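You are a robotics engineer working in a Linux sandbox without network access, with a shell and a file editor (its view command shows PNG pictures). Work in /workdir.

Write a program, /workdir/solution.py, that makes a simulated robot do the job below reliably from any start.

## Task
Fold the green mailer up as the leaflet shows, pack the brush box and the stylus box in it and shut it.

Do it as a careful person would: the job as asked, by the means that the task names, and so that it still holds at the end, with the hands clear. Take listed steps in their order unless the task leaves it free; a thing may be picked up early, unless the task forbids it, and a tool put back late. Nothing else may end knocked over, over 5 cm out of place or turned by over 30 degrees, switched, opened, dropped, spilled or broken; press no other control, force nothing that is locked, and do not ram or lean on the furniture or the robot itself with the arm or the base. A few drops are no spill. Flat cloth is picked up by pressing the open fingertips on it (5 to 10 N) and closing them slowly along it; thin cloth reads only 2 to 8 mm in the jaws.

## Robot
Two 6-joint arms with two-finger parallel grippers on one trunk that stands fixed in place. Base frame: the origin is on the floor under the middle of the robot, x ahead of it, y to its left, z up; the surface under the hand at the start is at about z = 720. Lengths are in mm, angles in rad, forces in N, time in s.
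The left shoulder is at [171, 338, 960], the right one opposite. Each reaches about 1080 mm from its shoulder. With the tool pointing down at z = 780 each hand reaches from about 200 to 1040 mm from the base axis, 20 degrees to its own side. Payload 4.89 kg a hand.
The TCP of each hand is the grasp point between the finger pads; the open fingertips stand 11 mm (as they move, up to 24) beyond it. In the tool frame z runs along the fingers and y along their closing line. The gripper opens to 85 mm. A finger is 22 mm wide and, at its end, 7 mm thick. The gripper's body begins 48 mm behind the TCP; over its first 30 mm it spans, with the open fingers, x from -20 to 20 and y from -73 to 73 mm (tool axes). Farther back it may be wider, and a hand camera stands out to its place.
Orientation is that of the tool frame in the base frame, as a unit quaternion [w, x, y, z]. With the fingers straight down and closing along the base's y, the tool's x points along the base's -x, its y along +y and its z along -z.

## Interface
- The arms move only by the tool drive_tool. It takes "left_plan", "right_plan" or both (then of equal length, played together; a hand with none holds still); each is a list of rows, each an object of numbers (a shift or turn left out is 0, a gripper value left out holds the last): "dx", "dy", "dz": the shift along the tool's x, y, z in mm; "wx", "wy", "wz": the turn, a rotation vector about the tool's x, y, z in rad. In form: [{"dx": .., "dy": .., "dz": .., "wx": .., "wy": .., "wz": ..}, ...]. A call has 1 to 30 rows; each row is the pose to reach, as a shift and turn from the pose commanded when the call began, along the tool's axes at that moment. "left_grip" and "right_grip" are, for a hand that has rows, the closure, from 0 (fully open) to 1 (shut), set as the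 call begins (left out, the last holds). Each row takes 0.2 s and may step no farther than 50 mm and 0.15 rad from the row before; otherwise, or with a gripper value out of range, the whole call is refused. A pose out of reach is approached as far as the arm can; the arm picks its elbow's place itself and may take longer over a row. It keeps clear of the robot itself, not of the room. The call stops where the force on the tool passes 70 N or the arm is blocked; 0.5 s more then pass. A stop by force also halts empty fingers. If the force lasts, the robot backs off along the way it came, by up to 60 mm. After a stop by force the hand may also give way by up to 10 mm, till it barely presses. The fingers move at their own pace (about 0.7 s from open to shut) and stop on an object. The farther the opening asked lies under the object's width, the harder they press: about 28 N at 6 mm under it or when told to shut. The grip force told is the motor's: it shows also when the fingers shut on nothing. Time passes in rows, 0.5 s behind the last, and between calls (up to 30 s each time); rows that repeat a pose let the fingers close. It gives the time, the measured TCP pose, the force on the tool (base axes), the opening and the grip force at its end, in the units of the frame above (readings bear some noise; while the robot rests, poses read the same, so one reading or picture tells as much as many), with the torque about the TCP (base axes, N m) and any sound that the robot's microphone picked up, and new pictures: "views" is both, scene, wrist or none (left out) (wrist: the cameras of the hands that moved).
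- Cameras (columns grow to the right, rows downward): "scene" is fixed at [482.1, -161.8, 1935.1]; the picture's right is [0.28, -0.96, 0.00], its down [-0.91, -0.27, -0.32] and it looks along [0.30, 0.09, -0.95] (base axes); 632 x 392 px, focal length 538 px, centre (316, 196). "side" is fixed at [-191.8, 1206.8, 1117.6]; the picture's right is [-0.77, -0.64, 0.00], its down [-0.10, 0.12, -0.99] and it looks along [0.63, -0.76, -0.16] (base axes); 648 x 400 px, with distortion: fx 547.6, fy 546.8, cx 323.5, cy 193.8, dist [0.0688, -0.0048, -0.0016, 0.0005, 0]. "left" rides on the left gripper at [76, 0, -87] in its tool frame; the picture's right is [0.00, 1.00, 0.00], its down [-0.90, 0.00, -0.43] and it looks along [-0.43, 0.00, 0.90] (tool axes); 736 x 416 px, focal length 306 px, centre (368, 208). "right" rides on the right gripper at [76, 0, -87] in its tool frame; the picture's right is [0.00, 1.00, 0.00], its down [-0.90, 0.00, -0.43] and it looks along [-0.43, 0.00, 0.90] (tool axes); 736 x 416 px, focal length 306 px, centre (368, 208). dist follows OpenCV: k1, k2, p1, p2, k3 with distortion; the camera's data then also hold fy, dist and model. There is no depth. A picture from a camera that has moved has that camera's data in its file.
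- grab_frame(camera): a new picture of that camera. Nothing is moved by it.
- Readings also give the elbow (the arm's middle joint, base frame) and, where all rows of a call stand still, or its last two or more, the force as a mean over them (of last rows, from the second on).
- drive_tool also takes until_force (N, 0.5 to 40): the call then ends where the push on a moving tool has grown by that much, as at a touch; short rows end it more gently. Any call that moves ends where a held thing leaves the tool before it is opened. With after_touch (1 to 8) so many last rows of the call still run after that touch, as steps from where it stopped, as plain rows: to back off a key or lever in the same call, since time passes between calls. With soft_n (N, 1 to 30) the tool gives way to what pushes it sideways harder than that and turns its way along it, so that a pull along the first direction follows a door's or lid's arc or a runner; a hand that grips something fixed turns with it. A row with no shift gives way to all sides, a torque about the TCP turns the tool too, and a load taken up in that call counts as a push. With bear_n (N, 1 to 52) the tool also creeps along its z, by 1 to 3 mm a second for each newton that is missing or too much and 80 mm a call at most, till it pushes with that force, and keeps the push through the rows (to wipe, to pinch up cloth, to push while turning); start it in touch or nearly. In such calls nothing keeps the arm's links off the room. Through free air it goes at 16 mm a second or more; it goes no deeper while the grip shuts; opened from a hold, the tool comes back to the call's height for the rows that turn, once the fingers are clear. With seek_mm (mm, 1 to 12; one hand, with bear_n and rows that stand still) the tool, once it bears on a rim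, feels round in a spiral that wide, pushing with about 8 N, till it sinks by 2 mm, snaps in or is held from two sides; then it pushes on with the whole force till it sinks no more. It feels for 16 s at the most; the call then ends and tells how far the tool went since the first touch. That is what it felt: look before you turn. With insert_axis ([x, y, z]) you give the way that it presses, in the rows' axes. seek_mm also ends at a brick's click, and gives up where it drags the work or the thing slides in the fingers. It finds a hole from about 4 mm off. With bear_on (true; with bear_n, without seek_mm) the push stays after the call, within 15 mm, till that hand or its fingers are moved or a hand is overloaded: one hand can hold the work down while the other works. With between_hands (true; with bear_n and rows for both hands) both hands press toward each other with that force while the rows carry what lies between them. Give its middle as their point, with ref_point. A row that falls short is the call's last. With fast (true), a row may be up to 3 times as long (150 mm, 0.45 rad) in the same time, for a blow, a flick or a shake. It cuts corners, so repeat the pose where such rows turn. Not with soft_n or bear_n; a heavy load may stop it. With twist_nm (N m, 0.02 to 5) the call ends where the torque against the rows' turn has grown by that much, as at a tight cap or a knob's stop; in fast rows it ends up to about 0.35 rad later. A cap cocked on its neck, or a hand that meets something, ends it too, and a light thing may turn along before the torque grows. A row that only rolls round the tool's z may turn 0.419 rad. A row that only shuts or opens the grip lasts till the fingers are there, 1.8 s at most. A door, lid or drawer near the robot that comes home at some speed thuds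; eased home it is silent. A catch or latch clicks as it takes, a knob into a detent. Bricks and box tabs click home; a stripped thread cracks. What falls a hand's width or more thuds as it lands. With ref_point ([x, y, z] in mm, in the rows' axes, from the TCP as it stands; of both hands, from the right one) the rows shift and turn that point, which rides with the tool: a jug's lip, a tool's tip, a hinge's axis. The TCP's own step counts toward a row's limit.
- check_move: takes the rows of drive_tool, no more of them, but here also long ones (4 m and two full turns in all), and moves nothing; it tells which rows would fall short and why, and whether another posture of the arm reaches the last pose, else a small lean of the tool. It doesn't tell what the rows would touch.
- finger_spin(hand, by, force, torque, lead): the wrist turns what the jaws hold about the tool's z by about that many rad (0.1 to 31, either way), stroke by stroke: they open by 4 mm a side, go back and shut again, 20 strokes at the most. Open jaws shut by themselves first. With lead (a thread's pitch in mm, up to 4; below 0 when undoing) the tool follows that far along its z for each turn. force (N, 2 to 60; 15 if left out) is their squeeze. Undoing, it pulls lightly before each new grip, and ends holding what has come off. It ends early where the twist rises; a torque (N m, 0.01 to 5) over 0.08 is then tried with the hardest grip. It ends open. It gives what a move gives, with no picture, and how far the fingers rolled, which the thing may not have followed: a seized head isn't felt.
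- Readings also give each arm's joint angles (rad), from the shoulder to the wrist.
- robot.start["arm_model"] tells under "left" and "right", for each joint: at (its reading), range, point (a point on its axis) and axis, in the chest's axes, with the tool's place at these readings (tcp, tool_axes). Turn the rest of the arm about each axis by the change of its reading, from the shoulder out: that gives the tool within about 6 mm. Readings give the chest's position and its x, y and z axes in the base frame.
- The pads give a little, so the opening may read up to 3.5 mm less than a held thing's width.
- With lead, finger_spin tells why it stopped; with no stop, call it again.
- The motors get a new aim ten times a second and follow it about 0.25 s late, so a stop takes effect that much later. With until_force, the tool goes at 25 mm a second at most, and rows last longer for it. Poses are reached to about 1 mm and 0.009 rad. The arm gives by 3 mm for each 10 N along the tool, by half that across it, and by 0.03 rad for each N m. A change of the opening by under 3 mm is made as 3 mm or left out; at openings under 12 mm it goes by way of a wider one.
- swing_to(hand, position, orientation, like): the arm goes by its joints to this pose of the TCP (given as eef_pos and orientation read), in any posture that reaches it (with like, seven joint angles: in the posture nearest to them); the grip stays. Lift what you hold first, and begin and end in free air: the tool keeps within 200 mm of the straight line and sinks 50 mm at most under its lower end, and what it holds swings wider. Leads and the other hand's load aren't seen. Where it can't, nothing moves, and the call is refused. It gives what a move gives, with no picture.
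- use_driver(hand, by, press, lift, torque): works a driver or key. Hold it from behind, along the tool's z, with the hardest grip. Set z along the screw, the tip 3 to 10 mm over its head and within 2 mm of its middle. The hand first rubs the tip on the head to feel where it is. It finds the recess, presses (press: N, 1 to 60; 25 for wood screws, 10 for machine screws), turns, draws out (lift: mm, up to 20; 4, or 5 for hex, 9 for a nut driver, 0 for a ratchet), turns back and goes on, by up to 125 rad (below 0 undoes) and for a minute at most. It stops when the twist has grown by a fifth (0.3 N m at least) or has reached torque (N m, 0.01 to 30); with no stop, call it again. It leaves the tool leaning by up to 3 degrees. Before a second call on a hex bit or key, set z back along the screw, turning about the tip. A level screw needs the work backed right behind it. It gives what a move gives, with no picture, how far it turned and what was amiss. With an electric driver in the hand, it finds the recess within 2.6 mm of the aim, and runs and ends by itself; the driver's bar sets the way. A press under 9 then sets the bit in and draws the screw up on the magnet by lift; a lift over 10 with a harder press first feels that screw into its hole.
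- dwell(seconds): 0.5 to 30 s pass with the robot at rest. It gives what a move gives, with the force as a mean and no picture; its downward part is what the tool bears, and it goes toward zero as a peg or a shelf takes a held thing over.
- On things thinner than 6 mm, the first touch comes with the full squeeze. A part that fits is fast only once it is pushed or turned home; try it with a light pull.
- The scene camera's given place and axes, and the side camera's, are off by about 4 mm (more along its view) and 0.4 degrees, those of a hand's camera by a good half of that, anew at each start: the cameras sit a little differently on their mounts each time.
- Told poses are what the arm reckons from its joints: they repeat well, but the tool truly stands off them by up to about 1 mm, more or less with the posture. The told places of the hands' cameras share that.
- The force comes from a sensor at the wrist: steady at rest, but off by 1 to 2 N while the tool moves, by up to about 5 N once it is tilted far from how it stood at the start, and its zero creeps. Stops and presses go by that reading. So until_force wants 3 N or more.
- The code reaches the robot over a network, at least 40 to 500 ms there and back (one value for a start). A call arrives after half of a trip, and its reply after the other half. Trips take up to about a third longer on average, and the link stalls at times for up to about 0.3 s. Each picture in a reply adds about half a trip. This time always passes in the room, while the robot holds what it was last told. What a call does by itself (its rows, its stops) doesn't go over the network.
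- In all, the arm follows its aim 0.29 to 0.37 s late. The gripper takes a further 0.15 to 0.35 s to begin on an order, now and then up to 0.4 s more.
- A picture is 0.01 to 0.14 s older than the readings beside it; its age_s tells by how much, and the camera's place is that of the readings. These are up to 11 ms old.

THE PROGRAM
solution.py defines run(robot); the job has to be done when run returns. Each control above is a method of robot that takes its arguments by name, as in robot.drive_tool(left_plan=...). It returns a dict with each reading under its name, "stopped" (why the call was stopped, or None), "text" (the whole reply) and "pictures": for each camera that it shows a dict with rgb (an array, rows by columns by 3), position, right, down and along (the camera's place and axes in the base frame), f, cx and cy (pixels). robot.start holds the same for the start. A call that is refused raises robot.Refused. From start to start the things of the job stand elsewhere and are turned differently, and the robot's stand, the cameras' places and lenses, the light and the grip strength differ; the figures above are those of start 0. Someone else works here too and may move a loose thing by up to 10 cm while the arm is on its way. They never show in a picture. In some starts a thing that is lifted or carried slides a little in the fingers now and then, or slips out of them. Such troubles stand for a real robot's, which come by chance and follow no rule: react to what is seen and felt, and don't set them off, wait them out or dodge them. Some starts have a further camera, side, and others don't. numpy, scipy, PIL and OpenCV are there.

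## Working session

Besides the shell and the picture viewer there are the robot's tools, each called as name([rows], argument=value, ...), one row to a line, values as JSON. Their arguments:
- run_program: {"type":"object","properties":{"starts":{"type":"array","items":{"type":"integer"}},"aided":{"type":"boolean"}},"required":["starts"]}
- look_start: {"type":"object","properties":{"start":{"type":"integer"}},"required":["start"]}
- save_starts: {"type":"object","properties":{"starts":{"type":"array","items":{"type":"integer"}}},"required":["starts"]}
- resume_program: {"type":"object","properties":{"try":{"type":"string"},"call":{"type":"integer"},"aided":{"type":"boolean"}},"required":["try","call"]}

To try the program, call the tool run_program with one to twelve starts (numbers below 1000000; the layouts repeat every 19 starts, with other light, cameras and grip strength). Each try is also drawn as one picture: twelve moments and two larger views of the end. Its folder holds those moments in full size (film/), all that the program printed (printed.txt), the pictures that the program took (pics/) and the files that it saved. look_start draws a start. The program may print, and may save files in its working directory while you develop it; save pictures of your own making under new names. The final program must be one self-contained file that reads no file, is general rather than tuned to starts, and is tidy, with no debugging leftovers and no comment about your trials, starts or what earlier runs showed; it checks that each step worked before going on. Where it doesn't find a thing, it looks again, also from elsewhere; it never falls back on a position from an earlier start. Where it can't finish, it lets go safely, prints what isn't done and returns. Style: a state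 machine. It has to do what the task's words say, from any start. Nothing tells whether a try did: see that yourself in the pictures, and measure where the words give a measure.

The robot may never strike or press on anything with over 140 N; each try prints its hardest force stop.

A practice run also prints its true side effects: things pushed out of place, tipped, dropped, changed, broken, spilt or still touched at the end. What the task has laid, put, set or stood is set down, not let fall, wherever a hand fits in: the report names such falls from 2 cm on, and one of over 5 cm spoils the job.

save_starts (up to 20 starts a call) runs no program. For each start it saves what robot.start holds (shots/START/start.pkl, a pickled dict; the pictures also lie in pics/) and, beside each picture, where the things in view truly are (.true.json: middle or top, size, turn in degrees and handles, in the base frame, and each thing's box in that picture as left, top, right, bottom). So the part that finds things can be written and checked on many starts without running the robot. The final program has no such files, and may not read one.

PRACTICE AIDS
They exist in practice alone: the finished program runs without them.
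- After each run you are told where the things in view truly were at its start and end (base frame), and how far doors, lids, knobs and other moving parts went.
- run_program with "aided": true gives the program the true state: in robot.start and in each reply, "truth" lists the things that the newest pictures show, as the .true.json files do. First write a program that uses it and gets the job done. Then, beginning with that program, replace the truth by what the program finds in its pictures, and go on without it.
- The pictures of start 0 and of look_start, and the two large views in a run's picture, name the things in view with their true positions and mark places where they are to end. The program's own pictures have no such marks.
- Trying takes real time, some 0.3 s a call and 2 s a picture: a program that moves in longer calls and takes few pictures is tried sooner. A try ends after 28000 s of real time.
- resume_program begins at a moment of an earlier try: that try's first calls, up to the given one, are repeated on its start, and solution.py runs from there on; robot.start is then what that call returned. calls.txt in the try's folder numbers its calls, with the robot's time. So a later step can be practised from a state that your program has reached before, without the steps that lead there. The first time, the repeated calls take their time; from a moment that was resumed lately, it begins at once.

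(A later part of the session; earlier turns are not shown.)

```bash
cd /workdir/dev && ls && wc -l *.py && cat pack.py
```

```text
_res.py
arm.py
blank.py
core.py
dry.py
ed.py
fake.py
fold.py
h1.py
hand.py
job.py
ld.py
log.py
machine.py
mk.sh
model.py
mont.py
old
pack.py
paths.py
r240.py
rs.py
rsm.py
see.py
sm.py
tr.sh
     7 _res.py
    63 arm.py
   130 blank.py
   133 core.py
   108 dry.py
     6 ed.py
    85 fake.py
   283 fold.py
    14 h1.py
    78 hand.py
   176 job.py
     3 ld.py
   128 log.py
    80 machine.py
    63 model.py
    18 mont.py
   209 pack.py
   223 paths.py
    10 r240.py
     9 rs.py
    15 rsm.py
   308 see.py
    17 sm.py
  2166 total


# ---------------------------------------------------------------- packing

PARKING = {BRUSH: ((670, -400), (650, -480), (770, -450)), STYLUS: ((635, 330), (635, 410), (720, 360))}
GRIP_DEPTH = 13.0


def item_pose(item, y, lean, height):
    """The tool pose that has an item in the mailer, its lowest edge at that height over the floor."""
    axes = stance(0 if item.across else -90, lean, -90)
    middle = (0, y, CARD + height + (item.size[2] * abs(axes[2, 2]) + item.size[1] * abs(axes[1, 2])) / 2)
    return tip_at(middle + axes[:, 2] * (GRIP_DEPTH - item.size[2] / 2), axes, item.size[item.across])


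class Job(Folding):
    """All the steps."""

    def grasp_pose(self, item):
        """The fingers on two sides of an item, with the camera toward the robot."""
        hand, (x, y, yaw), width = item.hand, self.items[item], item.size[item.across]
        shoulder = bearing(self.arms[hand].points[0] - (x, y, 0))
        camera = wrap(2 * (yaw + 90 * (1 - item.across) - shoulder)) / 2 + shoulder
        height = self.level.get(hand, TABLE) + item.size[2] - GRIP_DEPTH

        def build(lean, toward):
            axes = stance(camera, lean, toward)
            return standing(x, y, height - min(sag(axes, width), 3.0), axes, width)
        return self.within_reach(hand, build, camera if abs(wrap(camera - shoulder)) < 55 else None)

    def holds_item(self, item):
        return self.last[item.hand + "_grip_force"] > 6 and self.gap(item.hand) > item.size[item.across] - 6

    def find_again(self, item):
        self.items.pop(item, None)
        for attempt in range(4):
            self.find_items(attempt, [item])
            if item in self.items:
                return
        raise Trouble("the %s is nowhere to be seen" % item.name)

    def approach(self, item):
        """Brings the open fingers close over an item, looking at it on the way; tells whether it has stayed where it was."""
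        hand = item.hand
        for distance in (105, 38):
            near = self.grasp_pose(item) @ shift(z=-distance)
            way = [near]
            if np.linalg.norm((near - self.aim[hand])[:2, 3]) > 120:
                way = [self.lifted(hand, 245), self.nearer(hand, near @ shift(z=-145)), near]
            self.travel(**{hand: way, hand + "_grip": closure(item.size[item.across] + 20)}, rest=2, views="wrist")
            place = self.spot(self.views(hand)[0], item)
            if place is None:
                self.move(**{hand: [self.lifted(hand, 100), self.lifted(hand, 245)]})
                self.find_again(item)
                return False
            off, self.items[item] = place - self.items[item], place
            if np.linalg.norm(off[:2]) > 0.3 * distance or abs(wrap(2 * off[2])) > 25:
                return False
        return True

    def take(self, item):
        """Picks an item up from the table; gives the pose in which it was gripped."""
        hand = item.hand
        if item not in self.items:
            self.find_again(item)
        if not any(self.approach(item) for _ in range(4)):
            raise Trouble("the %s does not stay in sight" % item.name)
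        t = self.grasp_pose(item)
        self.move(**{hand: t @ shift(z=-30)})
        if self.move(**{hand: t}, step=5, until_force=7):
            raise Trouble("a finger met something beside the " + item.name)
        self.move(**{hand: t, hand + "_grip": closure(item.size[item.across] - 4)}, rest=5)
        self.carried = item
        self.carry(item, [t @ shift(z=-15), t @ shift(z=-40)], step=12)
        return t

    def carry(self, item, way, step=30.0):
        """Moves an item through free air, and makes sure that it is still in the fingers."""
        way = [self.aim[item.hand], *way]
        stopped = self.move(**{item.hand: [t for a, b in zip(way, way[1:]) for t in passage(item.hand, a, b)]}, step=step, rest=1)
        if stopped or not self.holds_item(item):
            self.carried = None
            self.items.pop(item, None)
            raise Trouble("the %s is not in the fingers" % item.name)

    def set_down(self, item, t, margin=8.0):
        """Lowers an item to a pose, or till it touches, and opens the fingers."""
        hand = item.hand
        self.move(**{hand: t}, step=5, until_force=7, rest=1)
        self.move(**{hand: self.aim[hand], hand + "_grip": closure(item.size[item.across] + margin)}, rest=5)
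        self.carried = None
        self.items.pop(item, None)

    def park(self, item):
        """Moves an item to a free place near the robot."""
        spots = [s for s in PARKING[item] if "calibrated" in self.facts or not self.in_the_way(item, np.array([*s, self.items[item][2]]))]
        t = self.take(item)
        place = np.array([*(spots or PARKING[item])[0], self.items[item][2]])
        t = shift(*(place - self.items[item])[:2]) @ t
        self.carry(item, [raised(t, 35)])
        self.set_down(item, raised(t, -1), 16.0)
        self.move(**{item.hand: t @ shift(z=-105)}, rest=2, views="wrist")
        if (seen := self.spot(self.views(item.hand)[0], item)) is None:
            raise Trouble("the %s does not lie where it was put" % item.name)
        self.items[item] = seen

    def obstacles(self):
        return [item for item, place in self.items.items() if self.in_the_way(item, place)]

    def clear_the_way(self, attempt):
        self.park(self.obstacles()[0])

    def peek(self, item):
        """Looks into the mailer, and notes whether an item is in it; gives its place there if it lies flat and free."""
        hand = item.hand
        self.go(**{hand: peek_pose(hand)}, rest=2, views="wrist")
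        view = self.views(hand)[0]
        if share_inside(corrected(view, self.box), item, self.floor()) > 0.3:
            self.facts.add(item)
        place = self.spot(view, item, CARD)
        return None if place is None or item not in self.facts else self.in_frame(place)

    def in_frame(self, place):
        return (*apply(np.linalg.inv(self.floor()), (*place[:2], 0))[:2], place[2] - self.box["yaw"])

    def drag(self, item, x, y, way):
        """Slides an item that the fingers cannot get round, by pressing on its top."""
        hand = item.hand
        top = standing(x, y, item.size[2], stance(90 - 90 * SIDES[hand]))
        self.enter(**{hand: [raised(top, 45)], hand + "_grip": 1}, rest=1)
        if self.work(**{hand: raised(top, -4)}, step=3, until_force=4):
            t = pressed(self.local(hand), 6)
            self.work(**{hand: [t, shift(*way) @ t]}, step=8, rest=1)
        self.leave(**{hand: []})
        self.look()

    def check_inside(self, item):
        """Looks whether an item is in the mailer, and keeps it off the walls along which the wings and the tuck come down."""
        for _ in range(3):
            x, y, _ = self.peek(item) or (0.0, 0.0, 0.0)
            if abs(x) < 14 and y > -20:
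                break
            self.drag(item, x, y, (-x, max(0.0, -12 - y)))
        self.leave(**{item.hand: []})
        self.look()

    def free_of_mailer(self, item):
        """Finds an item on the table, and draws it away if it lies too near the mailer to be gripped."""
        self.find_again(item)
        x, y, _ = self.in_frame(self.items[item])
        away = np.array([x, y]) - np.clip((x, y), (-SIDE_X, -WALL_Y), (SIDE_X, WALL_Y))
        if 10 < (distance := np.linalg.norm(away)) < 85:
            self.drag(item, x, y, (110 - distance) * unit(away))
            self.find_again(item)

    def pack(self, item, attempt):
        self.release()
        hand, s = item.hand, SIDES[item.hand]
        if attempt:
            self.stand_back(OTHER[hand])
            self.check_inside(item)
            if item in self.facts:
                return
        self.free_of_mailer(item)
        if self.grasp_pose(item)[2, 2] > -0.99:
            self.park(item)
        self.take(item)
        self.go(**{OTHER[hand]: look_pose(OTHER[hand])}, rest=2, views="wrist")
        self.box = self.measure(self.views(OTHER[hand]), self.box, {}, 10.0)[0]
        self.stand_back(OTHER[hand])
        t = item_pose(item, 12, 10, 6) if item is BRUSH else item_pose(item, min(self.room, 13) - 25, 0, 1)
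        over = t @ shift(z=-78)
        round_lid = shift(225 * s, np.clip(tip_of(self.local(hand))[1], 0, 160)) @ over
        self.carry(item, self.floor(hand) @ np.array([shift(z=-40) @ round_lid, shift(170 * s, 0, -15) @ over, shift(150 * s) @ over, over]))
        self.carry(item, [self.floor(hand) @ t @ shift(z=-20)], step=12)
        self.set_down(item, self.floor(hand) @ t, 6.0)
        self.work(**{hand: [t @ shift(z=-25), t @ shift(z=-110)]}, step=20)
        self.check_inside(item)

    def make_room(self, attempt):
        """Pushes the brush box to the back wall, so that the stylus box and the tuck fit in front of it."""
        self.stand_back("left")
        x, y, _ = self.peek(BRUSH) or (0.0, 12.0, 0.0)
        start = standing(x, max(y - 38, -29.0), CARD + 5, stance(0, -5, -90))
        self.go(right=raised(start, 120), right_grip=1)
        self.work(right=raised(start, 37))
        self.work(right=[start, standing(x, 2 + 2 * attempt, CARD + 5, stance(0, 6, -90))], step=5, until_force=10, rest=1)
        end = self.local("right")
        self.work(right=[shift(y=-4) @ end, shift(0, -8, 110) @ end], step=20)
        place = self.peek(BRUSH)
        self.room = place[1] - 18 - 52 * abs(math.sin(math.radians(place[2]))) if place else tip_of(end)[1] + 9
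        self.leave(right=[])
        self.look()

    def recover(self):
        """Lets go of everything, draws both hands clear and finds the mailer again."""
        self.sync(*HANDS)
        if self.carried:
            hand = self.carried.hand
            self.set_down(self.carried, raised(self.aim[hand], TABLE - tip_of(self.aim[hand])[2]))
        self.held = None
        pinching = {h + "_grip": closure(self.gap(h) + 25) for h in HANDS if self.gap(h) > 0.6 and self.last[h + "_grip_force"] > 6}
        self.move(**self.aim, **pinching, rest=4)
        self.move(**{h: self.nearer(h, t @ shift(z=-np.clip(TABLE + 245 - tip_of(t)[2], 0, 70))) for h, t in self.aim.items()}, step=15)
        self.move(**{h: self.lifted(h, 245) for h in HANDS})
        if "found" in self.facts:
            self.leave(left=[], right=[])
            upright = {n for n in PANELS if ("front" in n or "back" in n) and self.angle(n) > 70}
            self.look({n: (-40, 120) for n in PANELS if n in self.box and n not in self.settled | upright}, slack=10.0)
```

```bash
cd /workdir/dev && cat machine.py && cat job.py && cat h1.py && cat rsm.py && cat tr.sh mk.sh
```

```text
# ---------------------------------------------------------------- the state machine

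State = namedtuple("State", "name done act tries needs", defaults=(3, None))


def build_states(job):
    """The states in their order. Each acts till its check holds; needs names an earlier state whose check must still hold."""
    def known(fact):
        return lambda: fact in job.facts

    def over(panel, degrees):
        return lambda: job.angle(panel) > degrees

    states = [
        State("find the mailer", known("found"), job.find_mailer, 4),
        State("find the boxes", lambda: len(job.items) == 2, job.find_items, 4),
        State("clear the way", lambda: not job.obstacles(), job.clear_the_way, 6, "find the boxes"),
        State("place the blank", job.in_place, job.place_blank, 9),
        State("calibrate the cameras", known("calibrated"), job.calibrate, 3, "place the blank"),
        State("lift the lid", over("lid", 8), job.lift_lid, 4),
        State("lift the back wall", over("back", 40), job.lift_back, 3, "lift the lid"),
        State("lift the front wall", over("front", 20), job.lift_front, 7),
        State("fold the front wall", over("front", 76), job.fold_front, 3, "lift the front wall"),
        State("fold the back wall", over("back", 79), job.fold_back),
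    ]
    for side in ("right", "left"):
        for wall in ("back", "front"):
            ear = "%s %s ear" % (side, wall)
            states.append(State("fold the " + ear, over(ear, 70), partial(job.fold_ear, side, wall)))
    states += [State("straighten the back wall", over("back", 82), job.straighten_back),
               State("clear the wings of the side flaps", partial(job.lid_under, 93), partial(job.lean_lid, 22))]
    for side in HANDS:
        lift, roll = "lift the %s side" % side, "roll the %s side" % side
        states += [State(lift, over(side + " outer", 33), partial(job.lift_side, side), 4, "straighten the back wall"),
                   State(roll, partial(job.rolled, side), partial(job.roll_side, side), 3, lift),
                   State("seat the %s side" % side, known(side), partial(job.seat_side, side), 4, roll)]
    return states + [
        State("lean the lid back", partial(job.lid_under, 70), partial(job.lean_lid, 62)),
        State("pack the brush box", known(BRUSH), partial(job.pack, BRUSH), 5),
        State("make room", lambda: job.room > 6, job.make_room, 4),
        State("pack the stylus box", known(STYLUS), partial(job.pack, STYLUS), 5),
        State("fold the wings", job.wings_in, job.fold_wings, 4),
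        State("fold the tuck", over("tuck", 48), job.fold_tuck, 4, "fold the wings"),
        State("shut the lid", known("shut"), job.shut_lid, 4, "fold the tuck"),
    ]


def recover(job):
    for _ in range(2):
        try:
            return job.recover()
        except (Trouble, job.robot.Refused) as trouble:
            print("while letting go:", trouble)


def run(robot):
    job = Job(robot)
    states = build_states(job)
    names = [state.name for state in states]
    index, attempts = 0, Counter()
    while index < len(states):
        state = states[index]
        if state.done():
            index += 1
        elif state.needs and not states[names.index(state.needs)].done():
            index = names.index(state.needs)
        elif attempts[state.name] == state.tries:
            recover(job)
            print("not done:", "; ".join(names[index:]))
            return
        else:
            attempts[state.name] += 1
            try:
                state.act(attempts[state.name] - 1)
            except (Trouble, robot.Refused) as trouble:
                print("%s: %s" % (state.name, trouble))
                recover(job)
    print("the mailer is folded, packed and shut")


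# ---------------------------------------------------------------- moving about the mailer and looking at it

TABLE = 720.0
WORK_PLACE, WORK_YAW = np.array([678.0, -24.0]), -58.0


class Bench(Rig):
    """What is known of the things on the table, and the moves that every step is made of."""

    def __init__(self, robot):
        super().__init__(robot)
        self.arms = {h: Arm(robot.start["arm_model"][h], np.array(robot.start["chest position"])) for h in HANDS}
        self.box = dict(x=0.0, y=0.0, z=TABLE, yaw=0.0)
        self.items = {}
        self.level = {}
        self.settled = set()
        self.facts = set()
        self.held = None
        self.room = 0.0

    def floor(self, hand=None):
        """The mailer's frame, at the height at which this hand feels the table."""
        return floor_pose(dict(self.box, z=self.level.get(hand, self.box["z"])))

    def local(self, hand):
        return np.linalg.inv(self.floor(hand)) @ self.aim[hand]

    def off_from(self, place):
        """How far the mailer is from a working place, in mm and in degrees."""
        return np.linalg.norm(place - (self.box["x"], self.box["y"])), abs(wrap(WORK_YAW - self.box["yaw"]))

    def angle(self, panel):
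        return self.box.get(panel, 0.0)

    def within_reach(self, hand, build, toward=None):
        """build(lean, toward), with the least lean (toward the shoulder, unless told) that brings the pose within reach."""
        arm = self.arms[hand]
        toward = bearing(arm.points[0] - build(0, 0)[:3, 3]) if toward is None else toward
        for lean in range(0, 50, 4):
            if arm.reaches(t := build(lean, toward)):
                return t
        raise Trouble("a place is out of the %s hand's reach" % hand)

    def nearer(self, hand, t):
        """A pose, drawn toward the shoulder as far as it takes to reach it."""
        arm = self.arms[hand]
        step = 15 * heading(bearing(arm.points[0] - t[:3, 3]))
        return next((p for k in range(20) if arm.reaches(p := shift(*(k * step)) @ t)), t)

    def lifted(self, hand, height):
        """The hand's pose, with the fingertips at least that high over the table."""
        return self.nearer(hand, raised(self.aim[hand], max(0.0, TABLE + height - tip_of(self.aim[hand])[2])))

    def above(self, hand, t):
        """High over a pose in the mailer's frame, or as near to that as the arm reaches."""
        floor = self.floor(hand)
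        return np.linalg.inv(floor) @ self.nearer(hand, floor @ raised(t, max(0.0, 245 - tip_of(t)[2])))

    def travel(self, left=None, right=None, **options):
        """Moves through free air by the given poses."""
        ways = {}
        for hand, goals in zip(HANDS, (left, right)):
            if goals is not None:
                goals = [self.aim[hand], *np.reshape(goals, (-1, 4, 4))]
                ways[hand] = [passage(hand, a, b) for a, b in zip(goals, goals[1:])]
        for legs in zip(*ways.values()):
            count = max(map(len, legs))
            for leg in legs:
                leg += leg[-1:] * (count - len(leg))
        return self.move(**{h: sum(legs, []) for h, legs in ways.items()}, step=45, swing=0.14, **options)

    def framed(self, ways):
        return {k: self.floor(k) @ np.array(v) if k in HANDS else v for k, v in ways.items()}

    def go(self, **ways):
        """travel(), with poses in the mailer's frame."""
        return self.travel(**self.framed(ways))

    def work(self, **ways):
        """move(), with poses in the mailer's frame."""
        return self.move(**self.framed(ways))

    def enter(self, **ways):
        """Comes down from above on the first of each hand's poses, and goes on by the others."""
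        return self.go(**{k: [self.above(k, v[0]), *v] if k in HANDS else v for k, v in ways.items()})

    def leave(self, **ways):
        """Goes by each hand's poses, then straight up and to where it sees the mailer."""
        self.go(**{h: [*v, self.above(h, (v or [self.local(h)])[-1]), look_pose(h)] for h, v in ways.items()}, rest=2, views="wrist")
        self.sync(*(h for h in ways if np.linalg.norm((self.measured(h) - self.aim[h])[:3, 3]) > 1.8))

    def stand_back(self, hand):
        if tip_of(self.local(hand))[0] * SIDES[hand] < 240:
            self.go(**{hand: [self.above(hand, self.local(hand)), rest_pose(hand)]})

    def press(self, hand, t, newtons):
        """Sets the fingertips down at a touching pose and bears on it with that force."""
        self.work(**{hand: raised(t, 6)}, rest=2)
        idle = self.force(hand)[2]
        self.work(**{hand: [t, pressed(t, newtons)]}, step=5, rest=2)
        for _ in range(4):
            missing = newtons - (self.force(hand)[2] - idle)
            if abs(missing) < 0.25 * newtons:
                return
            self.move(**{hand: pressed(self.aim[hand], min(missing, 12.0))}, step=5, rest=2)
        raise Trouble("the %s hand finds nothing firm to bear on" % hand)

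    def hold(self, name):
        """Has one hand keep the mailer in place in the way named, unless it does so already."""
        if self.held == name:
            return
        self.release()
        hand, t, way, gap, newtons, pinch = HOLDS[name]
        self.enter(**{hand: way + [t] * pinch, hand + "_grip": closure(gap)}, rest=1)
        self.held = name
        if pinch:
            self.work(**{hand: t, hand + "_grip": 1}, rest=6)
            if not 0.6 < self.gap(hand) < 7:
                raise Trouble("the front wall is not between the fingers")
            self.work(**{hand: pressed(t, newtons)}, rest=1)
        elif newtons:
            self.press(hand, t, newtons)
        else:
            self.work(**{hand: t}, step=5)

    def release(self):
        """Takes the holding hand away, and looks where the mailer has come to rest."""
        if self.held:
            hand, t, way, gap, _, pinch = HOLDS[self.held]
            if pinch:
                self.work(**{hand: t, hand + "_grip": closure(gap)}, rest=4)
            self.held = None
            self.leave(**{hand: way[::-1]})
            self.look()

    def views(self, *cameras):
        """The newest pictures of these cameras, with the grippers blanked out."""
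        found = []
        for camera in cameras:
            picture = (self.last.get("pictures") or {}).get(camera) or self.robot.grab_frame(camera=camera)["pictures"][camera]
            view = corrected(dict(picture, camera=camera), self.box)
            hidden = np.zeros(view["rgb"].shape[:2], np.uint8)
            for hand in HANDS:
                for part in gripper_parts(self.gap(hand))[:11 if hand == camera else None]:
                    corners = apply(self.measured(hand), part)
                    if ((corners - view["position"]) @ view["along"]).min() > 5:
                        cv2.fillConvexPoly(hidden, cv2.convexHull(project(view, corners).astype(np.int32)), 1)
            hidden = cv2.dilate(hidden, np.ones((7, 7), np.uint8)) > 0
            green, evidence = greenness(view["rgb"])
            found.append(dict(picture, camera=camera, hidden=hidden, green=np.where(hidden, np.nan, green), evidence=evidence * ~hidden))
        return found

    def measure(self, views, state, doubts, slack=3.0):
        """The state that fits the views best, from a guess at it, and the share of its edges that are seen."""
        state = scan(views, state, doubts)
        free = dict(x=slack, y=slack, yaw=slack / 2, **{n: 4.0 for n in PANELS if n in state and n not in self.settled})
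        state, tally = fit(views, state, free, (15, 10, 7, 5, 3, 2, 2)[slack < 10:])
        return state, agreement(tally)

    def look(self, doubts=(), rivals=(), slack=3.0):
        """Measures the mailer with the free hands' cameras.

        doubts gives the whole range for panels that may stand anywhere; rivals are other guesses at the angles."""
        views = self.views(*(h for h in HANDS if not self.held or h != HOLDS[self.held].hand))
        guesses = [self.box] + [{**self.box, **rival} for rival in rivals]
        found = [self.measure(views, guess, dict(doubts), slack) for guess in guesses]
        if max(share for _, share in found) < 0.35:
            yaws = self.box["yaw"] + np.arange(-60, 61, 4)
            wider = views + self.views("scene")
            found += [self.measure(views, search_mailer(wider, guess, yaws)[1], dict(doubts), 10.0) for guess in guesses]
        state, share = max(found, key=lambda f: likeness(views, f[0]))
        if share < 0.22:
            raise Trouble("the mailer does not show where it should")
        self.box = state
DROPS = {43: (BRUSH, 95), 45: (BRUSH, 23), 42: (STYLUS, 92), 44: (STYLUS, 44), 41: (BRUSH, 60), 48: (STYLUS, 112)}
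def HOOK(g):
    item, at = DROPS[RESUME["start"]]
    carry0, fired = g.carry, []
    def carry(it, way, step=30.0):
        if it is item and len(way) == 4 and not fired:
            fired.append(1); h = it.hand; s = SIDES[h]
            stop = g.floor(h) @ shift(s * at) @ np.linalg.inv(g.floor(h)) @ way[-1]
            carry0(it, [*way[:3], stop]); g.carried = None
            g.move(**{h: stop, h + "_grip": closure(it.size[it.across] + 10)}, rest=5)
            g.items.pop(it, None)
            raise Trouble("simulated slip")
        return carry0(it, way, step)
    g.carry = carry
# usage: rsm.py "state[#k]" STOP_AT run_start... [extra.py] -> one build that resumes any of these
import sys,glob,subprocess,os
key,_,k=sys.argv[1].partition('#');ms=[]
for a in sys.argv[3:]:
    if a.endswith('.py'):continue
    run=sorted(glob.glob('/workdir/runs/%03d_start%s'%(int(a.split('_')[0]),a.split('_')[1])))[0]
    m=[r for r in map(eval,open(run+'/states.txt')) if r['state']==key][int(k or 1)-1];m['start']=int(a.split('_')[1]);ms.append(m);print(os.path.basename(run),m['n'])
open('/workdir/dev/_res.py','w').write('''RESUMES = %r\nSTOP_AT = %r
_run1 = run
def run(robot):
    global RESUME
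    RESUME = min(RESUMES, key=lambda m: sum(np.linalg.norm(_rich(m["job"]["aim"])[h][:3, 3] - robot.start[h + "_eef_pos"]) for h in HANDS))
    return _run1(robot)
'''%(ms,sys.argv[2] or None))
subprocess.run(['/workdir/dev/mk.sh','log.py','_res.py',*[a for a in sys.argv[3:] if a.endswith('.py')]])
#!/bin/sh
# tr.sh 35_7 [from-regex] [to-regex] [width]: trace excerpt; without regex only states and looks
d=$(ls -d /workdir/runs/$(printf %03d ${1%_*})_start$(case $1 in *_*) echo ${1#*_};; *) echo '*';; esac) | head -1)
if [ -z "$2" ]; then grep -E "^(==|  look|!!)" $d/trace.txt | cut -c1-${4:-220}; else sed -n "/$2/,/${3:-^XXX}/p" $d/trace.txt | grep -v " views:" | sed 's/<[a-z_]*:[0-9]*\(<[a-z_:0-9<]*\)\? / /; s/; the commanded pose.*//; s/stopped in //' | cut -c1-${4:-200}; fi
#!/bin/sh
cd /workdir/dev; cat core.py model.py see.py arm.py hand.py paths.py job.py blank.py fold.py pack.py machine.py "$@" > ../solution.py; python3 -m py_compile ../solution.py
```

```bash
cd /workdir/dev && ./tr.sh 67_45 "make room" | head -80; cat paths.py | head -120
```

```text
== make room #1 call 266 t816
267 t817.8 stand_back:964 L3 p[-264.9  -66.6  289.8] f[0.  0.6 1.8] g30.1
268 t820.1 peek:1573 R7 p[-25.1 -12.2 199.6] f[0.5 0.5 0.5] g0.0
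269 t821.6 make_room:1642 R2 p[ 24.9 -29.2 128.6] f[0.6 0.6 0.8] g0.0
270 t823.1 make_room:1643 R3 p[ 24.5 -29.1  45.4] f[0.4 0.8 0.6] g0.0
271 t825.7 make_room:1644 R15 p[ 24.7 -29.4  12.8] f[0.4 0.5 1.4] g0.0 STOP row 9 (right hand): the force on the tool changed by as much as was asked
272 t828.0 make_room:1646 R7 p[ 24.6 -37.6 122.8] f[ 0.2  0.2 -0.3] g0.0
273 t829.9 peek:1573 R5 p[-25.6 -13.4 200.6] f[ 0.2  0.3 -0.6] g0.0
274 t832.4 leave:959 R7 p[134.5 -66.8 290.3] f[0.3 0.1 0.1] g0.0
  look(0.1s) 275: lid=-32(+0) tuck=-0(-0) rt=93(-3) ri=86(+4) x=641(-0.3) y=37(+1.2) yaw=-58(+0.2) brush[23.2  3.6 12.3] y177 t0
== make room #2 call 275 t832
276 t835.3 peek:1573 R7 p[-25.7 -13.1 200.4] f[0.1 0.  0.5] g0.0
277 t836.8 make_room:1642 R2 p[ 24.  -29.6 128.9] f[-0.   0.7  0.1] g0.0
278 t838.3 make_room:1643 R3 p[ 24.3 -29.3  45.7] f[0.1 0.4 0.6] g0.0
279 t841.0 make_room:1644 R15 p[ 24.7 -27.7  13.3] f[-0.3  0.4  1.5] g0.0 STOP row 10 (right hand): the force on the tool changed by as much as was asked
280 t843.3 make_room:1646 R7 p[ 25.  -36.3 123.3] f[0.6 0.7 0. ] g0.0
281 t845.2 peek:1573 R5 p[-25.4 -12.6 199.6] f[ 0.9 -0.1 -0.5] g0.0
282 t847.7 leave:959 R7 p[134.5 -66.7 289.5] f[0.8 0.5 0.5] g0.0
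  look(0.1s) 283: lid=-32(+1) tuck=-0(-0) rt=93(-3) ri=86(+4) x=640(-0.3) y=36(+1.2) yaw=-59(+0.2) brush[23.   4.9 12.3] y179 t0
== make room #3 call 283 t848
284 t850.6 peek:1573 R7 p[-25.6 -12.9 199.7] f[ 1.   0.5 -0.3] g0.0
285 t852.2 make_room:1642 R2 p[ 24.4 -29.3 127.9] f[0.1 0.8 1. ] g0.0
286 t853.6 make_room:1643 R3 p[ 24.3 -29.1  45.2] f[0.1 0.6 0.8] g0.0
287 t856.4 make_room:1644 R16 p[ 24.5 -27.9  12.8] f[ 0.2 -0.   1.2] g0.0 STOP row 10 (right hand): the force on the tool changed by as much as was asked
288 t858.7 make_room:1646 R7 p[ 24.5 -36.2 122.4] f[0.1 0.4 0.1] g0.0
289 t860.6 peek:1573 R5 p[-24.7 -12.4 200. ] f[ 0.3  0.3 -0.1] g0.0
290 t863.1 leave:959 R7 p[135.  -66.3 289.7] f[ 0.9  0.4 -0.1] g0.0
  look(0.1s) 291: lid=-32(+1) tuck=-0(-0) rt=93(-3) ri=86(+4) x=639(-0.1) y=35(+1.6) yaw=-59(+0.1) brush[23.   5.  12.3] y179 t0
== make room #4 call 291 t863
292 t866.0 peek:1573 R7 p[-25.3 -12.8 200.3] f[0.6 0.1 0.1] g0.0
293 t867.5 make_room:1642 R2 p[ 24.7 -29.4 128.8] f[-0.2  0.3  0.4] g0.0
294 t869.0 make_room:1643 R3 p[ 24.4 -28.8  45.2] f[0.  0.4 0.5] g0.0
295 t871.8 make_room:1644 R16 p[ 24.6 -28.1  13.1] f[0.4 0.5 1.8] g0.0 STOP row 10 (right hand): the force on the tool changed by as much as was asked
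296 t874.0 make_room:1646 R7 p[ 24.7 -35.9 122.6] f[-0.2  0.6  0.3] g0.0
297 t875.9 peek:1573 R5 p[-24.7 -12.1 200.1] f[ 0.4  0.3 -0.4] g0.0
298 t878.4 leave:959 R7 p[134.7 -66.1 289.3] f[0.4 0.5 0.4] g0.0
  look(0.1s) 299: lid=-32(+0) tuck=-0(+0) rt=93(-3) ri=86(+4) x=638(-0.4) y=35(+1.4) yaw=-59(+0.2) brush[23.4  4.6 12.3] y178 t0
300 t881.0 recover:1660 L5 p[-264.5  -64.2  290.1] f[-0.2 -0.7  1.7] g30.1 R5 p[134.6 -64.4 289.3] f[0.4 0.6 0.3] g0.0
301 t882.2 recover:1661 L1 p[-264.5  -64.2  290.1] f[-0.3 -0.6  1.8] g30.1 R1 p[134.6 -64.4 289.3] f[0.2 0.6 0. ] g0.0
302 t883.2 recover:1662 L1 p[-264.5  -64.2  290.1] f[ 0.2 -0.8  1.8] g30.1 R1 p[134.6 -64.4 289.3] f[0.4 0.6 0.2] g0.0
303 t885.4 leave:959 L6 p[-134.9  -65.6  290.3] f[-0.6 -0.4  1.6] g30.1 R6 p[135.1 -65.2 290.5] f[1.2 0.4 0.1] g0.0
  look(1.7s) 303: lid=-32(+1) tuck=-0(+4) rt=93(-3) ri=86(+4) x=638(+0.2) y=35(+0.6) yaw=-59(+0.0) brush[23.4  4.8 12.3] y178 t0


# ---------------------------------------------------------------- fingertip paths, in the mailer's frame

BACK_X, FRONT_X = -20.0, 50.0
WING_EDGE = (-92.0, 197.8)
LID_UPRIGHT = 92.0
LEADING = (-11, 0)
FORK = 28.0


def on_panel(name, angles, x, y, z=0.0):
    """Where a point of the flat blank is at these fold angles; z is 0 on the outside and CARD on the inside."""
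    return apply(panel_poses(angles)[name], (x, y, z))


def sweep(first, last, step=8.0):
    return np.linspace(first, last, 2 + int(abs(last - first) // step))


def ramp(share, sideways=30.0):
    """The left hand's stance behind the lid: leaning away from it, and sideways toward its own shoulder."""
    return turn((1, 0, 0), -45 * share)[:3, :3] @ stance(90, sideways * share, 180)


def at_edge(panel, angles, point, outward, depth):
    """Shut, upright fingers with their tips' corner on a panel's cut edge, pressed that deep into it."""
    axes = stance(outward, sum(angles.values()), outward)
    return panel_poses(angles)[panel] @ tip_at((*point, 0.3) - depth * heading(outward), axes, spot=LEADING)


def lid_edge(angle, depth):
    return at_edge("left wing", dict(lid=angle), WING_EDGE, 109, depth)


def front_edge(angle, depth):
    """One finger lifts the edge a little while the other stays low; then the low one takes the edge over with its side."""
    stages = (1.5, 9, 14, 30)
    rise, lag = np.interp(angle, stages, (0, 7, 7, 0)), np.interp(angle, stages, (3, 3, -3, -3))
    middle = apply(at_edge("front", dict(front=angle), (FRONT_X, -LID_Y), -90, depth), (*LEADING, tip_length(0)))
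    axes = Rotation.from_rotvec(np.array([0, rise, -lag]) / (FORK + 6.5)).as_matrix() @ stance(-90)
    return tip_at(middle - (0, abs(lag) / 2, np.interp(angle, stages, (0, 3.5, 3.5, 7))), axes, FORK, LEADING)


def side_edge(side):
    s = SIDES[side]
    return lambda angle, depth: at_edge(side + " inner", side_angles(side, angle, 0, 0), (s * END_X, -20), 90 - 90 * s, depth)


def lid_push(angle, y=LID_Y + 7, bend=16.0):
    """The fingertips under the lid, near its left edge."""
    return tip_at(on_panel("lid", dict(back=angle, lid=bend), -67, y), ramp(1, 45), spot=LEADING)


def lid_scoop(rest):
    """Shut fingers come in under the raised far edge of the left wing, reach under the lid and slide down to its root."""
    first, last = pose(axes=stance(109, 28, 109)), pose(axes=ramp(1, 45))
    way = []
    for angle, share, under in ((0, 0, 0), (3, 0.25, 1), (6, 0.55, 4), (9, 0.85, 9), (11, 1, 15), (12, 1, 23)):
        edge = on_panel("lid", dict(back=angle, lid=rest + 0.65 * angle), *WING_EDGE)
        if not way:
            start = (edge[2] - 12) / math.cos(math.radians(28))
        way.append(tip_at(edge, blend(first, last, share)[:3, :3], spot=LEADING) @ shift(z=start + under))
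    return [shift(*(16 * heading(109))) @ way[0]] + way + [lid_push(a, y, rest + b) for a, y, b in ((17, 165, 9), (25, 145, 11), (36, 128, 9), (50, 117, 4))]


def wall_push(name, angle):
    """The fingertips on the outside of the front or back wall, standing at that angle."""
    share = np.clip((170 - angle) / 48, 0, 1)
    if name == "back":
        return tip_at(on_panel(name, {name: angle}, BACK_X, WALL_Y + 47), ramp(share), spot=LEADING)
    return tip_at(on_panel(name, {name: angle}, FRONT_X, -WALL_Y - 47), stance(-90, 5 + 30 * share, -90), spot=LEADING)


def look_pose(hand):
    """High on the hand's own side, with the whole mailer in the camera's view."""
    outward = -90 + 64 * SIDES[hand]
    return tip_at(150 * heading(outward) + 290 * UP, stance(outward, 13, outward))


def rest_pose(hand):
    """Out of the other arm's way."""
    return shift(x=130 * SIDES[hand]) @ look_pose(hand)


def peek_pose(hand):
    """The camera over the open mailer."""
    return tip_at((-25 * SIDES[hand], -12, 200), stance(90 - 90 * SIDES[hand]))


def rear_pose():
    """The left camera behind the mailer, looking over its lid."""
    return tip_at((0, 75, 165), stance(90, 28, 90))


def slanted(s, outward, backward):
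    """The camera toward the front, the hand leaning out to its side and then toward the back."""
    return turn((1, 0, 0), -backward)[:3, :3] @ stance(-90, outward, 90 - 90 * s)


def ear_push(side, wall, angles, angle):
    """The fingertips low on the outside of an ear that stands at that angle."""
    s, w, name = SIDES[side], (1 if wall == "back" else -1), "%s %s ear" % (side, wall)
    panel = panel_poses({**angles, name: angle})[name]
    if wall == "back":
        axes, height = slanted(s, np.interp(angle, (-25, 15, 40, 90, 158), (33, 45, 45, 38, 16)), np.interp(angle, (0, 50, 90, 158), (2, -10, -26, -32))), 15
    else:
        axes, height = slanted(s, 15, np.interp(angle, (60, 130), (-10, 0))), 26
    t = touching(apply(panel, (s * (EAR_X + np.interp(angle, (30, 80), (41, 34))), w * (WALL_Y + height), 0)), -panel[:3, 2], axes)
    return raised(t, max(0.0, 6 - tip_of(t)[2] + sag(axes)))


def side_angles(side, outer, top, inner):
    return {side + " outer": outer, side + " top": top, side + " inner": inner}


ROLL_Y = -10.0
ROLL = ((47, 0, 45, 76), (70, 0, 45, 76), (90, 5, 45, 76), (90, 25, 45, 85), (90, 48, 43, 85), (90, 75, 33, 70),
        (90, 95, 22, 59), (90, 120, 10, 48), (90, 143, 2, 35), (90, 162, 0, 23), (90, 174, 0, 14), (90, 180, 0, 9.5))
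```

```bash
cd /workdir && ls runs | tail -8; ls runs/067_start45 runs/067_start45/pics | head -80
```

```text
060_start43
061_start36
062_start43
063_start42
064_start42
065_start44
066_start44
067_start45
runs/067_start45:
calls.txt
film
film.png
look_0245.pkl
look_0252.pkl
look_0258.pkl
look_0264.pkl
look_0266.pkl
look_0275.pkl
look_0283.pkl
look_0291.pkl
look_0299.pkl
look_0303.pkl
pics
printed.txt
solution.py
states.txt
trace.txt

runs/067_start45/pics:
279_right.json
279_right.png
280_scene.json
280_scene.png
281_right.json
281_right.png
282_right.json
282_right.png
287_left.json
287_left.png
294_left.json
294_left.png
294_right.json
294_right.png
296_right.json
296_right.png
301_right.json
301_right.png
302_left.json
302_left.png
303_right.json
303_right.png
307_right.json
307_right.png
308_left.json
308_left.png
309_right.json
309_right.png
313_right.json
313_right.png
315_left.json
315_left.png
316_right.json
316_right.png
317_left.json
317_left.png
319_right.json
319_right.png
324_right.json
324_right.png
325_right.json
325_right.png
326_left.json
326_left.png
327_right.json
327_right.png
332_right.json
332_right.png
333_right.json
333_right.png
334_left.json
334_left.png
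335_right.json
335_right.png
341_right.json
341_right.png
342_right.json
342_right.png
343_left.json
```

```bash
cd /workdir/dev && cat hand.py model.py && sed -n 120,230p paths.py
```

```text
# ---------------------------------------------------------------- hand poses

OUTWARD = {"left": 90.0, "right": -90.0}
SOFTNESS = 0.37


def heading(degrees):
    return np.array([math.cos(math.radians(degrees)), math.sin(math.radians(degrees)), 0.0])


def bearing(v):
    return math.degrees(math.atan2(v[1], v[0]))


def wrap(degrees, middle=0.0):
    return (degrees - middle + 180) % 360 - 180 + middle


def stance(camera, lean=0.0, toward=0.0):
    """Fingers down with the camera on that bearing, then the hand leaned over toward a bearing."""
    return turn(heading(toward + 90), lean)[:3, :3] @ axes_of(-UP, heading(camera))


def tip_at(point, axes, gap=0.0, spot=(0.0, 0.0)):
    """The tool pose that has a spot (tool x, y) of the fingertips' end plane at a point."""
    return pose(np.asarray(point, float) - axes @ (*spot, tip_length(gap)), axes)


def tip_of(t, gap=0.0):
    return apply(t, (0, 0, tip_length(gap)))


def sag(axes, gap=0.0):
    """How far the fingertips' lowest corner lies under their middle."""
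    return 11 * abs(axes[2, 0]) + (gap / 2 + 6.5) * abs(axes[2, 1])


def standing(x, y, height, axes, gap=0.0):
    """Fingers over a place, their lowest corner at that height."""
    return tip_at((x, y, height + sag(axes, gap)), axes, gap)


def touching(point, normal, axes):
    """Shut fingertips against a face, in front of a point of it."""
    pads, backs = gripper_parts(0)[:2]
    corners = np.vstack([p[p[:, 2] > tip_length(0) - 8] * (1, s, 1) for p in (pads, backs) for s in (-1, 1)]) - (0, 0, tip_length(0))
    return tip_at(point - normal * (corners @ axes.T @ normal).min(), axes)


def closure(gap):
    return float(np.clip(1 - gap / 85, 0, 1))


def pressed(t, newtons):
    """The command that bears straight down with that force, from a pose that just touches."""
    return raised(t, -SOFTNESS * newtons)


def raised(t, height):
    return shift(z=height) @ t


def passage(hand, a, b):
    """Poses from a to b that roll the wrist the way round that its joint allows."""
    def split(t):
        tilt = np.cross(-UP, t[:3, 2])
        tilt *= math.acos(np.clip(-t[2, 2], -1, 1)) / max(np.linalg.norm(tilt), 1e-9)
        camera = bearing(Rotation.from_rotvec(-tilt).apply(t[:3, 0]))
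        return np.r_[tip_of(t), tilt, wrap(camera, OUTWARD[hand] * 1.65)]

    ends = split(a), split(b)
    way = []
    for s in np.linspace(0, 1, 2 + int(abs(ends[1][6] - ends[0][6]) // 45))[1:]:
        v = ends[0] + s * (ends[1] - ends[0])
        way.append(tip_at(v[:3], Rotation.from_rotvec(v[3:6]).as_matrix() @ stance(v[6])))
    return way


# ---------------------------------------------------------------- the mailer
# Its frame: origin under the middle of the floor, x along the long side, y toward the lid, z up.

CARD = 2.7
MID = CARD / 2
WALL_Y, WALL_H = 51.5, 58.1
EAR_X, SIDE_X, TOP_X, INNER_X, END_X = 84.8, 88.2, 146.3, 153.1, 209.8
LID_Y, TUCK_Y, END_Y, WING_X = 109.6, 209.1, 260.5, 77.0
SIDES = {"left": -1, "right": 1}


def mirrored(half):
    return half + [(-x, y) for x, y in reversed(half)]


def build_panels():
    """name -> (parent, a point on the crease, the crease's axis, outline in the flat blank)"""
    notch = [(0, -98.6), (5.5, -100.1), (9.5, -104.1), (11, -LID_Y)]
    panels = {
        "floor": (None, None, None, mirrored([(SIDE_X, -WALL_Y), (SIDE_X, WALL_Y)])),
        "front": ("floor", (0, -WALL_Y), (-1, 0), mirrored(notch + [(86, -LID_Y), (86, -WALL_Y)])[:-1]),
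        "back": ("floor", (0, WALL_Y), (1, 0), mirrored([(86, WALL_Y), (86, LID_Y)])),
        "lid": ("back", (0, LID_Y), (1, 0), mirrored([(78.4, LID_Y), (78.4, TUCK_Y)])),
        "tuck": ("lid", (0, TUCK_Y), (1, 0), mirrored([(74, TUCK_Y), (74, 240), (72.4, 248), (68, 254.5), (61.5, 259), (53.5, END_Y)])),
    }
    ear = [(EAR_X, 54.3), (129, 54.3), (133, 58.3), (133, 92), (108, 106), (EAR_X, 107.2)]
    wing = [(WING_X, 111.5), (88, 113.3), (99, 119), (110, 129.5), (120, 142.5), (127.3, 155), (127.3, 185.5), (WING_X, 203)]
    for side, s in SIDES.items():
        def flip(points, t=1):
            return [(s * x, t * y) for x, y in points]
        axis = (0, -s)
        panels.update({
            side + " front ear": ("front", (s * EAR_X, 0), axis, flip(ear, -1)),
            side + " back ear": ("back", (s * EAR_X, 0), axis, flip(ear)),
            side + " outer": ("floor", (s * SIDE_X, 0), axis, flip([(SIDE_X, -52.8), (147.7, -52.8), (147.7, 52.8), (SIDE_X, 52.8)])),
            side + " top": (side + " outer", (s * TOP_X, 0), axis, flip([(TOP_X, -49.3), (INNER_X, -49.3), (INNER_X, 49.3), (TOP_X, 49.3)])),
            side + " inner": (side + " top", (s * INNER_X, 0), axis, flip([(INNER_X, -49.2), (END_X, -46), (END_X, 46), (INNER_X, 49.2)])),
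            side + " wing": ("lid", (s * WING_X, 0), axis, flip(wing)),
        })
    return panels


PANELS = build_panels()


def panel_poses(angles):
    """Where each panel's flat outline goes at these fold angles (degrees; left out is flat)."""
    poses = {}
    for name, (parent, point, axis, _) in PANELS.items():
        poses[name] = np.eye(4) if parent is None else poses[parent] @ turn((*axis, 0), angles.get(name, 0.0), (*point, MID))
    return poses


def outline(name, z=MID):
    flat = np.array(PANELS[name][3], float)
    return np.column_stack([flat, np.full(len(flat), z)])


Item = namedtuple("Item", "name colour size across hand")
BRUSH = Item("brush box", "blue", (105.0, 36.0, 18.0), 1, "right")
STYLUS = Item("stylus box", "red", (55.0, 42.0, 18.0), 0, "left")


def roll_over(side, outer, bend, lean, gap):
    """The inner finger on a side flap's inner wall, turned over by that bend; the outer finger backs the outer wall.

    At the end the fingers rise with the inner wall, whose tab has to ride up over the floor."""
    s, top, reach = SIDES[side], min(bend, 90), np.interp(bend, (120, 162, 180), (42, 48, 44))
    panel = panel_poses(side_angles(side, outer, top, bend - top))[side + " inner"]
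    axes = slanted(s, lean, -5)
    corners = np.array([(0, -np.sign(s * axes[0, 1]) * (gap / 2 + y), z) for y, z in ((0, 0), (6.5, 0), (12.5, -7.5))]) @ axes.T
    nearest = corners[np.argmax(corners @ panel[:3, 2] + (1e-3, 0, 0))]
    return tip_at(apply(panel, (s * (INNER_X + reach), ROLL_Y, 0)) - nearest, axes, gap)


def roll_way(side, bent):
    """The poses that lead to a side flap, and the poses and openings that roll it. A bent flap is stood up by the outer finger."""
    s, stages = SIDES[side], ROLL[4:] if bent else ROLL
    way, gaps = [roll_over(side, *stage) for stage in stages], [stage[3] for stage in stages]
    if not bent:
        return [shift(35 * s) @ way[0], way[0]], way, gaps
    slack = [s * tip_of(t, gap)[0] + gap / 2 * abs(t[0, 1]) - SIDE_X - 2 for t, gap in zip(way, gaps)]
    way = [shift(-s * max(0.0, x)) @ t for t, x in zip(way, slack)]
    beside = shift(40 * s, 0, -9) @ way[0]
    return [beside @ shift(z=-60), beside], way, gaps


def wall_top(side):
    """Shut fingers upright on the top of a side wall."""
    return tip_at((SIDES[side] * 84, -8, 63), slanted(SIDES[side], 0, -12))


def lid_prop(back, lid):
    """The fingertips on the inside of the lid, to lean it back."""
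    panel = panel_poses(dict(back=back, lid=lid))["lid"]
    axes = slanted(1, 18, np.interp(back + lid, (35, 105), (0, -42)))
    return touching(apply(panel, (20, LID_Y + 78, CARD)), panel[:3, 2], axes)


def wing_grip(side, back, lid, wing):
    """The fingers on both faces of a wing, pointing along the lid toward its root, but never leaning far back."""
    s = SIDES[side]
    panel = panel_poses({"back": back, "lid": lid, side + " wing": wing})[side + " wing"]
    t = panel @ tip_at((s * (WING_X + 26), LID_Y + 66, MID), axes_of((0, -1, 0), (s, 0, 0)))
    return turn((1, 0, 0), max(0.0, LID_UPRIGHT - 6 - back - lid), tip_of(t)) @ t


def tuck_end(back, lid, tuck, depth=0.0):
    """The side of the shut fingers on the tuck's end edge, pressed that deep toward the lid's hinge."""
    axes = slanted(1, 15, np.interp(back + lid + tuck, (132, 172, 212, 242), (34, 30, 15, -5)))
    edge = on_panel("tuck", dict(back=back, lid=lid, tuck=tuck), 0, END_Y)
    return tip_at(edge - depth * axes[:, 0], axes, spot=LEADING) @ shift(z=14)


STRADDLE = 28.0


def straddle(back, lid, tuck):
    """The front finger on the outside of the tuck, the other over the lid, the hand leaning to the front."""
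    point = on_panel("tuck", dict(back=back, lid=lid, tuck=tuck), 0, TUCK_Y + 27)
    return tip_at(point, stance(0, back + lid - 118 + 0.15 * (122 - tuck), -90), STRADDLE, (0, STRADDLE / 2))


def lid_press(back, lid, lean):
    """The rear one of the straddling fingers on the lid."""
    point = on_panel("lid", dict(back=back, lid=lid), 0, TUCK_Y - 27)
    return tip_at(point, stance(0, lean, -90), STRADDLE, (0, -STRADDLE / 2))


def behind(name):
    """Where the fingers come down clear of a wall that leans outward."""
    return shift(y=105) @ wall_push(name, 55) if name == "back" else shift(y=-30) @ wall_push(name, 21)


def aside(side, t):
    """Out beside the ears and wings, where the fingers can rise freely."""
    return tip_at((SIDES[side] * 178, tip_of(t)[1], 40), slanted(SIDES[side], 15, -12))


Hold = namedtuple("Hold", "hand pose way gap newtons pinch")


def build_holds():
    """Ways to keep the mailer in place: the touching pose, the poses that lead to it, the opening and the downward force."""
    def pressing(hand, t, newtons, gap=0.0):
        return Hold(hand, t, [raised(t, 25)], gap, newtons, False)

    floor = standing(5, 24, CARD, slanted(-1, 35, -3))
    behind_wall = tip_at((0, WALL_Y + MID - 3, 53), stance(90, 40, 90), 70, LEADING)
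    ear = tip_at(on_panel("left back ear", {"back": 89, "left back ear": 90}, -EAR_X - 33, 100.5, MID), stance(-70, 31, -90))
    over_wall = tip_at((0, WALL_Y + 55, 120), stance(90, 15, 90), 70)
    holds = {
        "floor from the front": pressing("right", standing(-25, -24, CARD, stance(0, 48, -90)), 30),
        "floor from the left": Hold("left", floor, [floor @ shift(z=-90), floor @ shift(z=-20)], 0, 42, False),
        "right flap": pressing("right", tip_at((172, 0, CARD), stance(0, 15, 0), 72, (11, 0)), 35, 72),
        "back ear": Hold("left", ear, [ear @ shift(z=-70), raised(ear, 14)], 0, 28, False),
        "back wall": Hold("left", behind_wall, [over_wall, shift(0, 28, 20) @ behind_wall, shift(y=11) @ behind_wall], 70, 0, False),
    }
    for hand, s in SIDES.items():
        wall = tip_at((33 * s, -WALL_Y, 32), stance(90 - 90 * s, 25, 90 - 90 * s))
        holds["front wall, " + hand] = Hold(hand, wall, [wall @ shift(z=-50)], 30, 8, True)
    return holds


HOLDS = build_holds()
```

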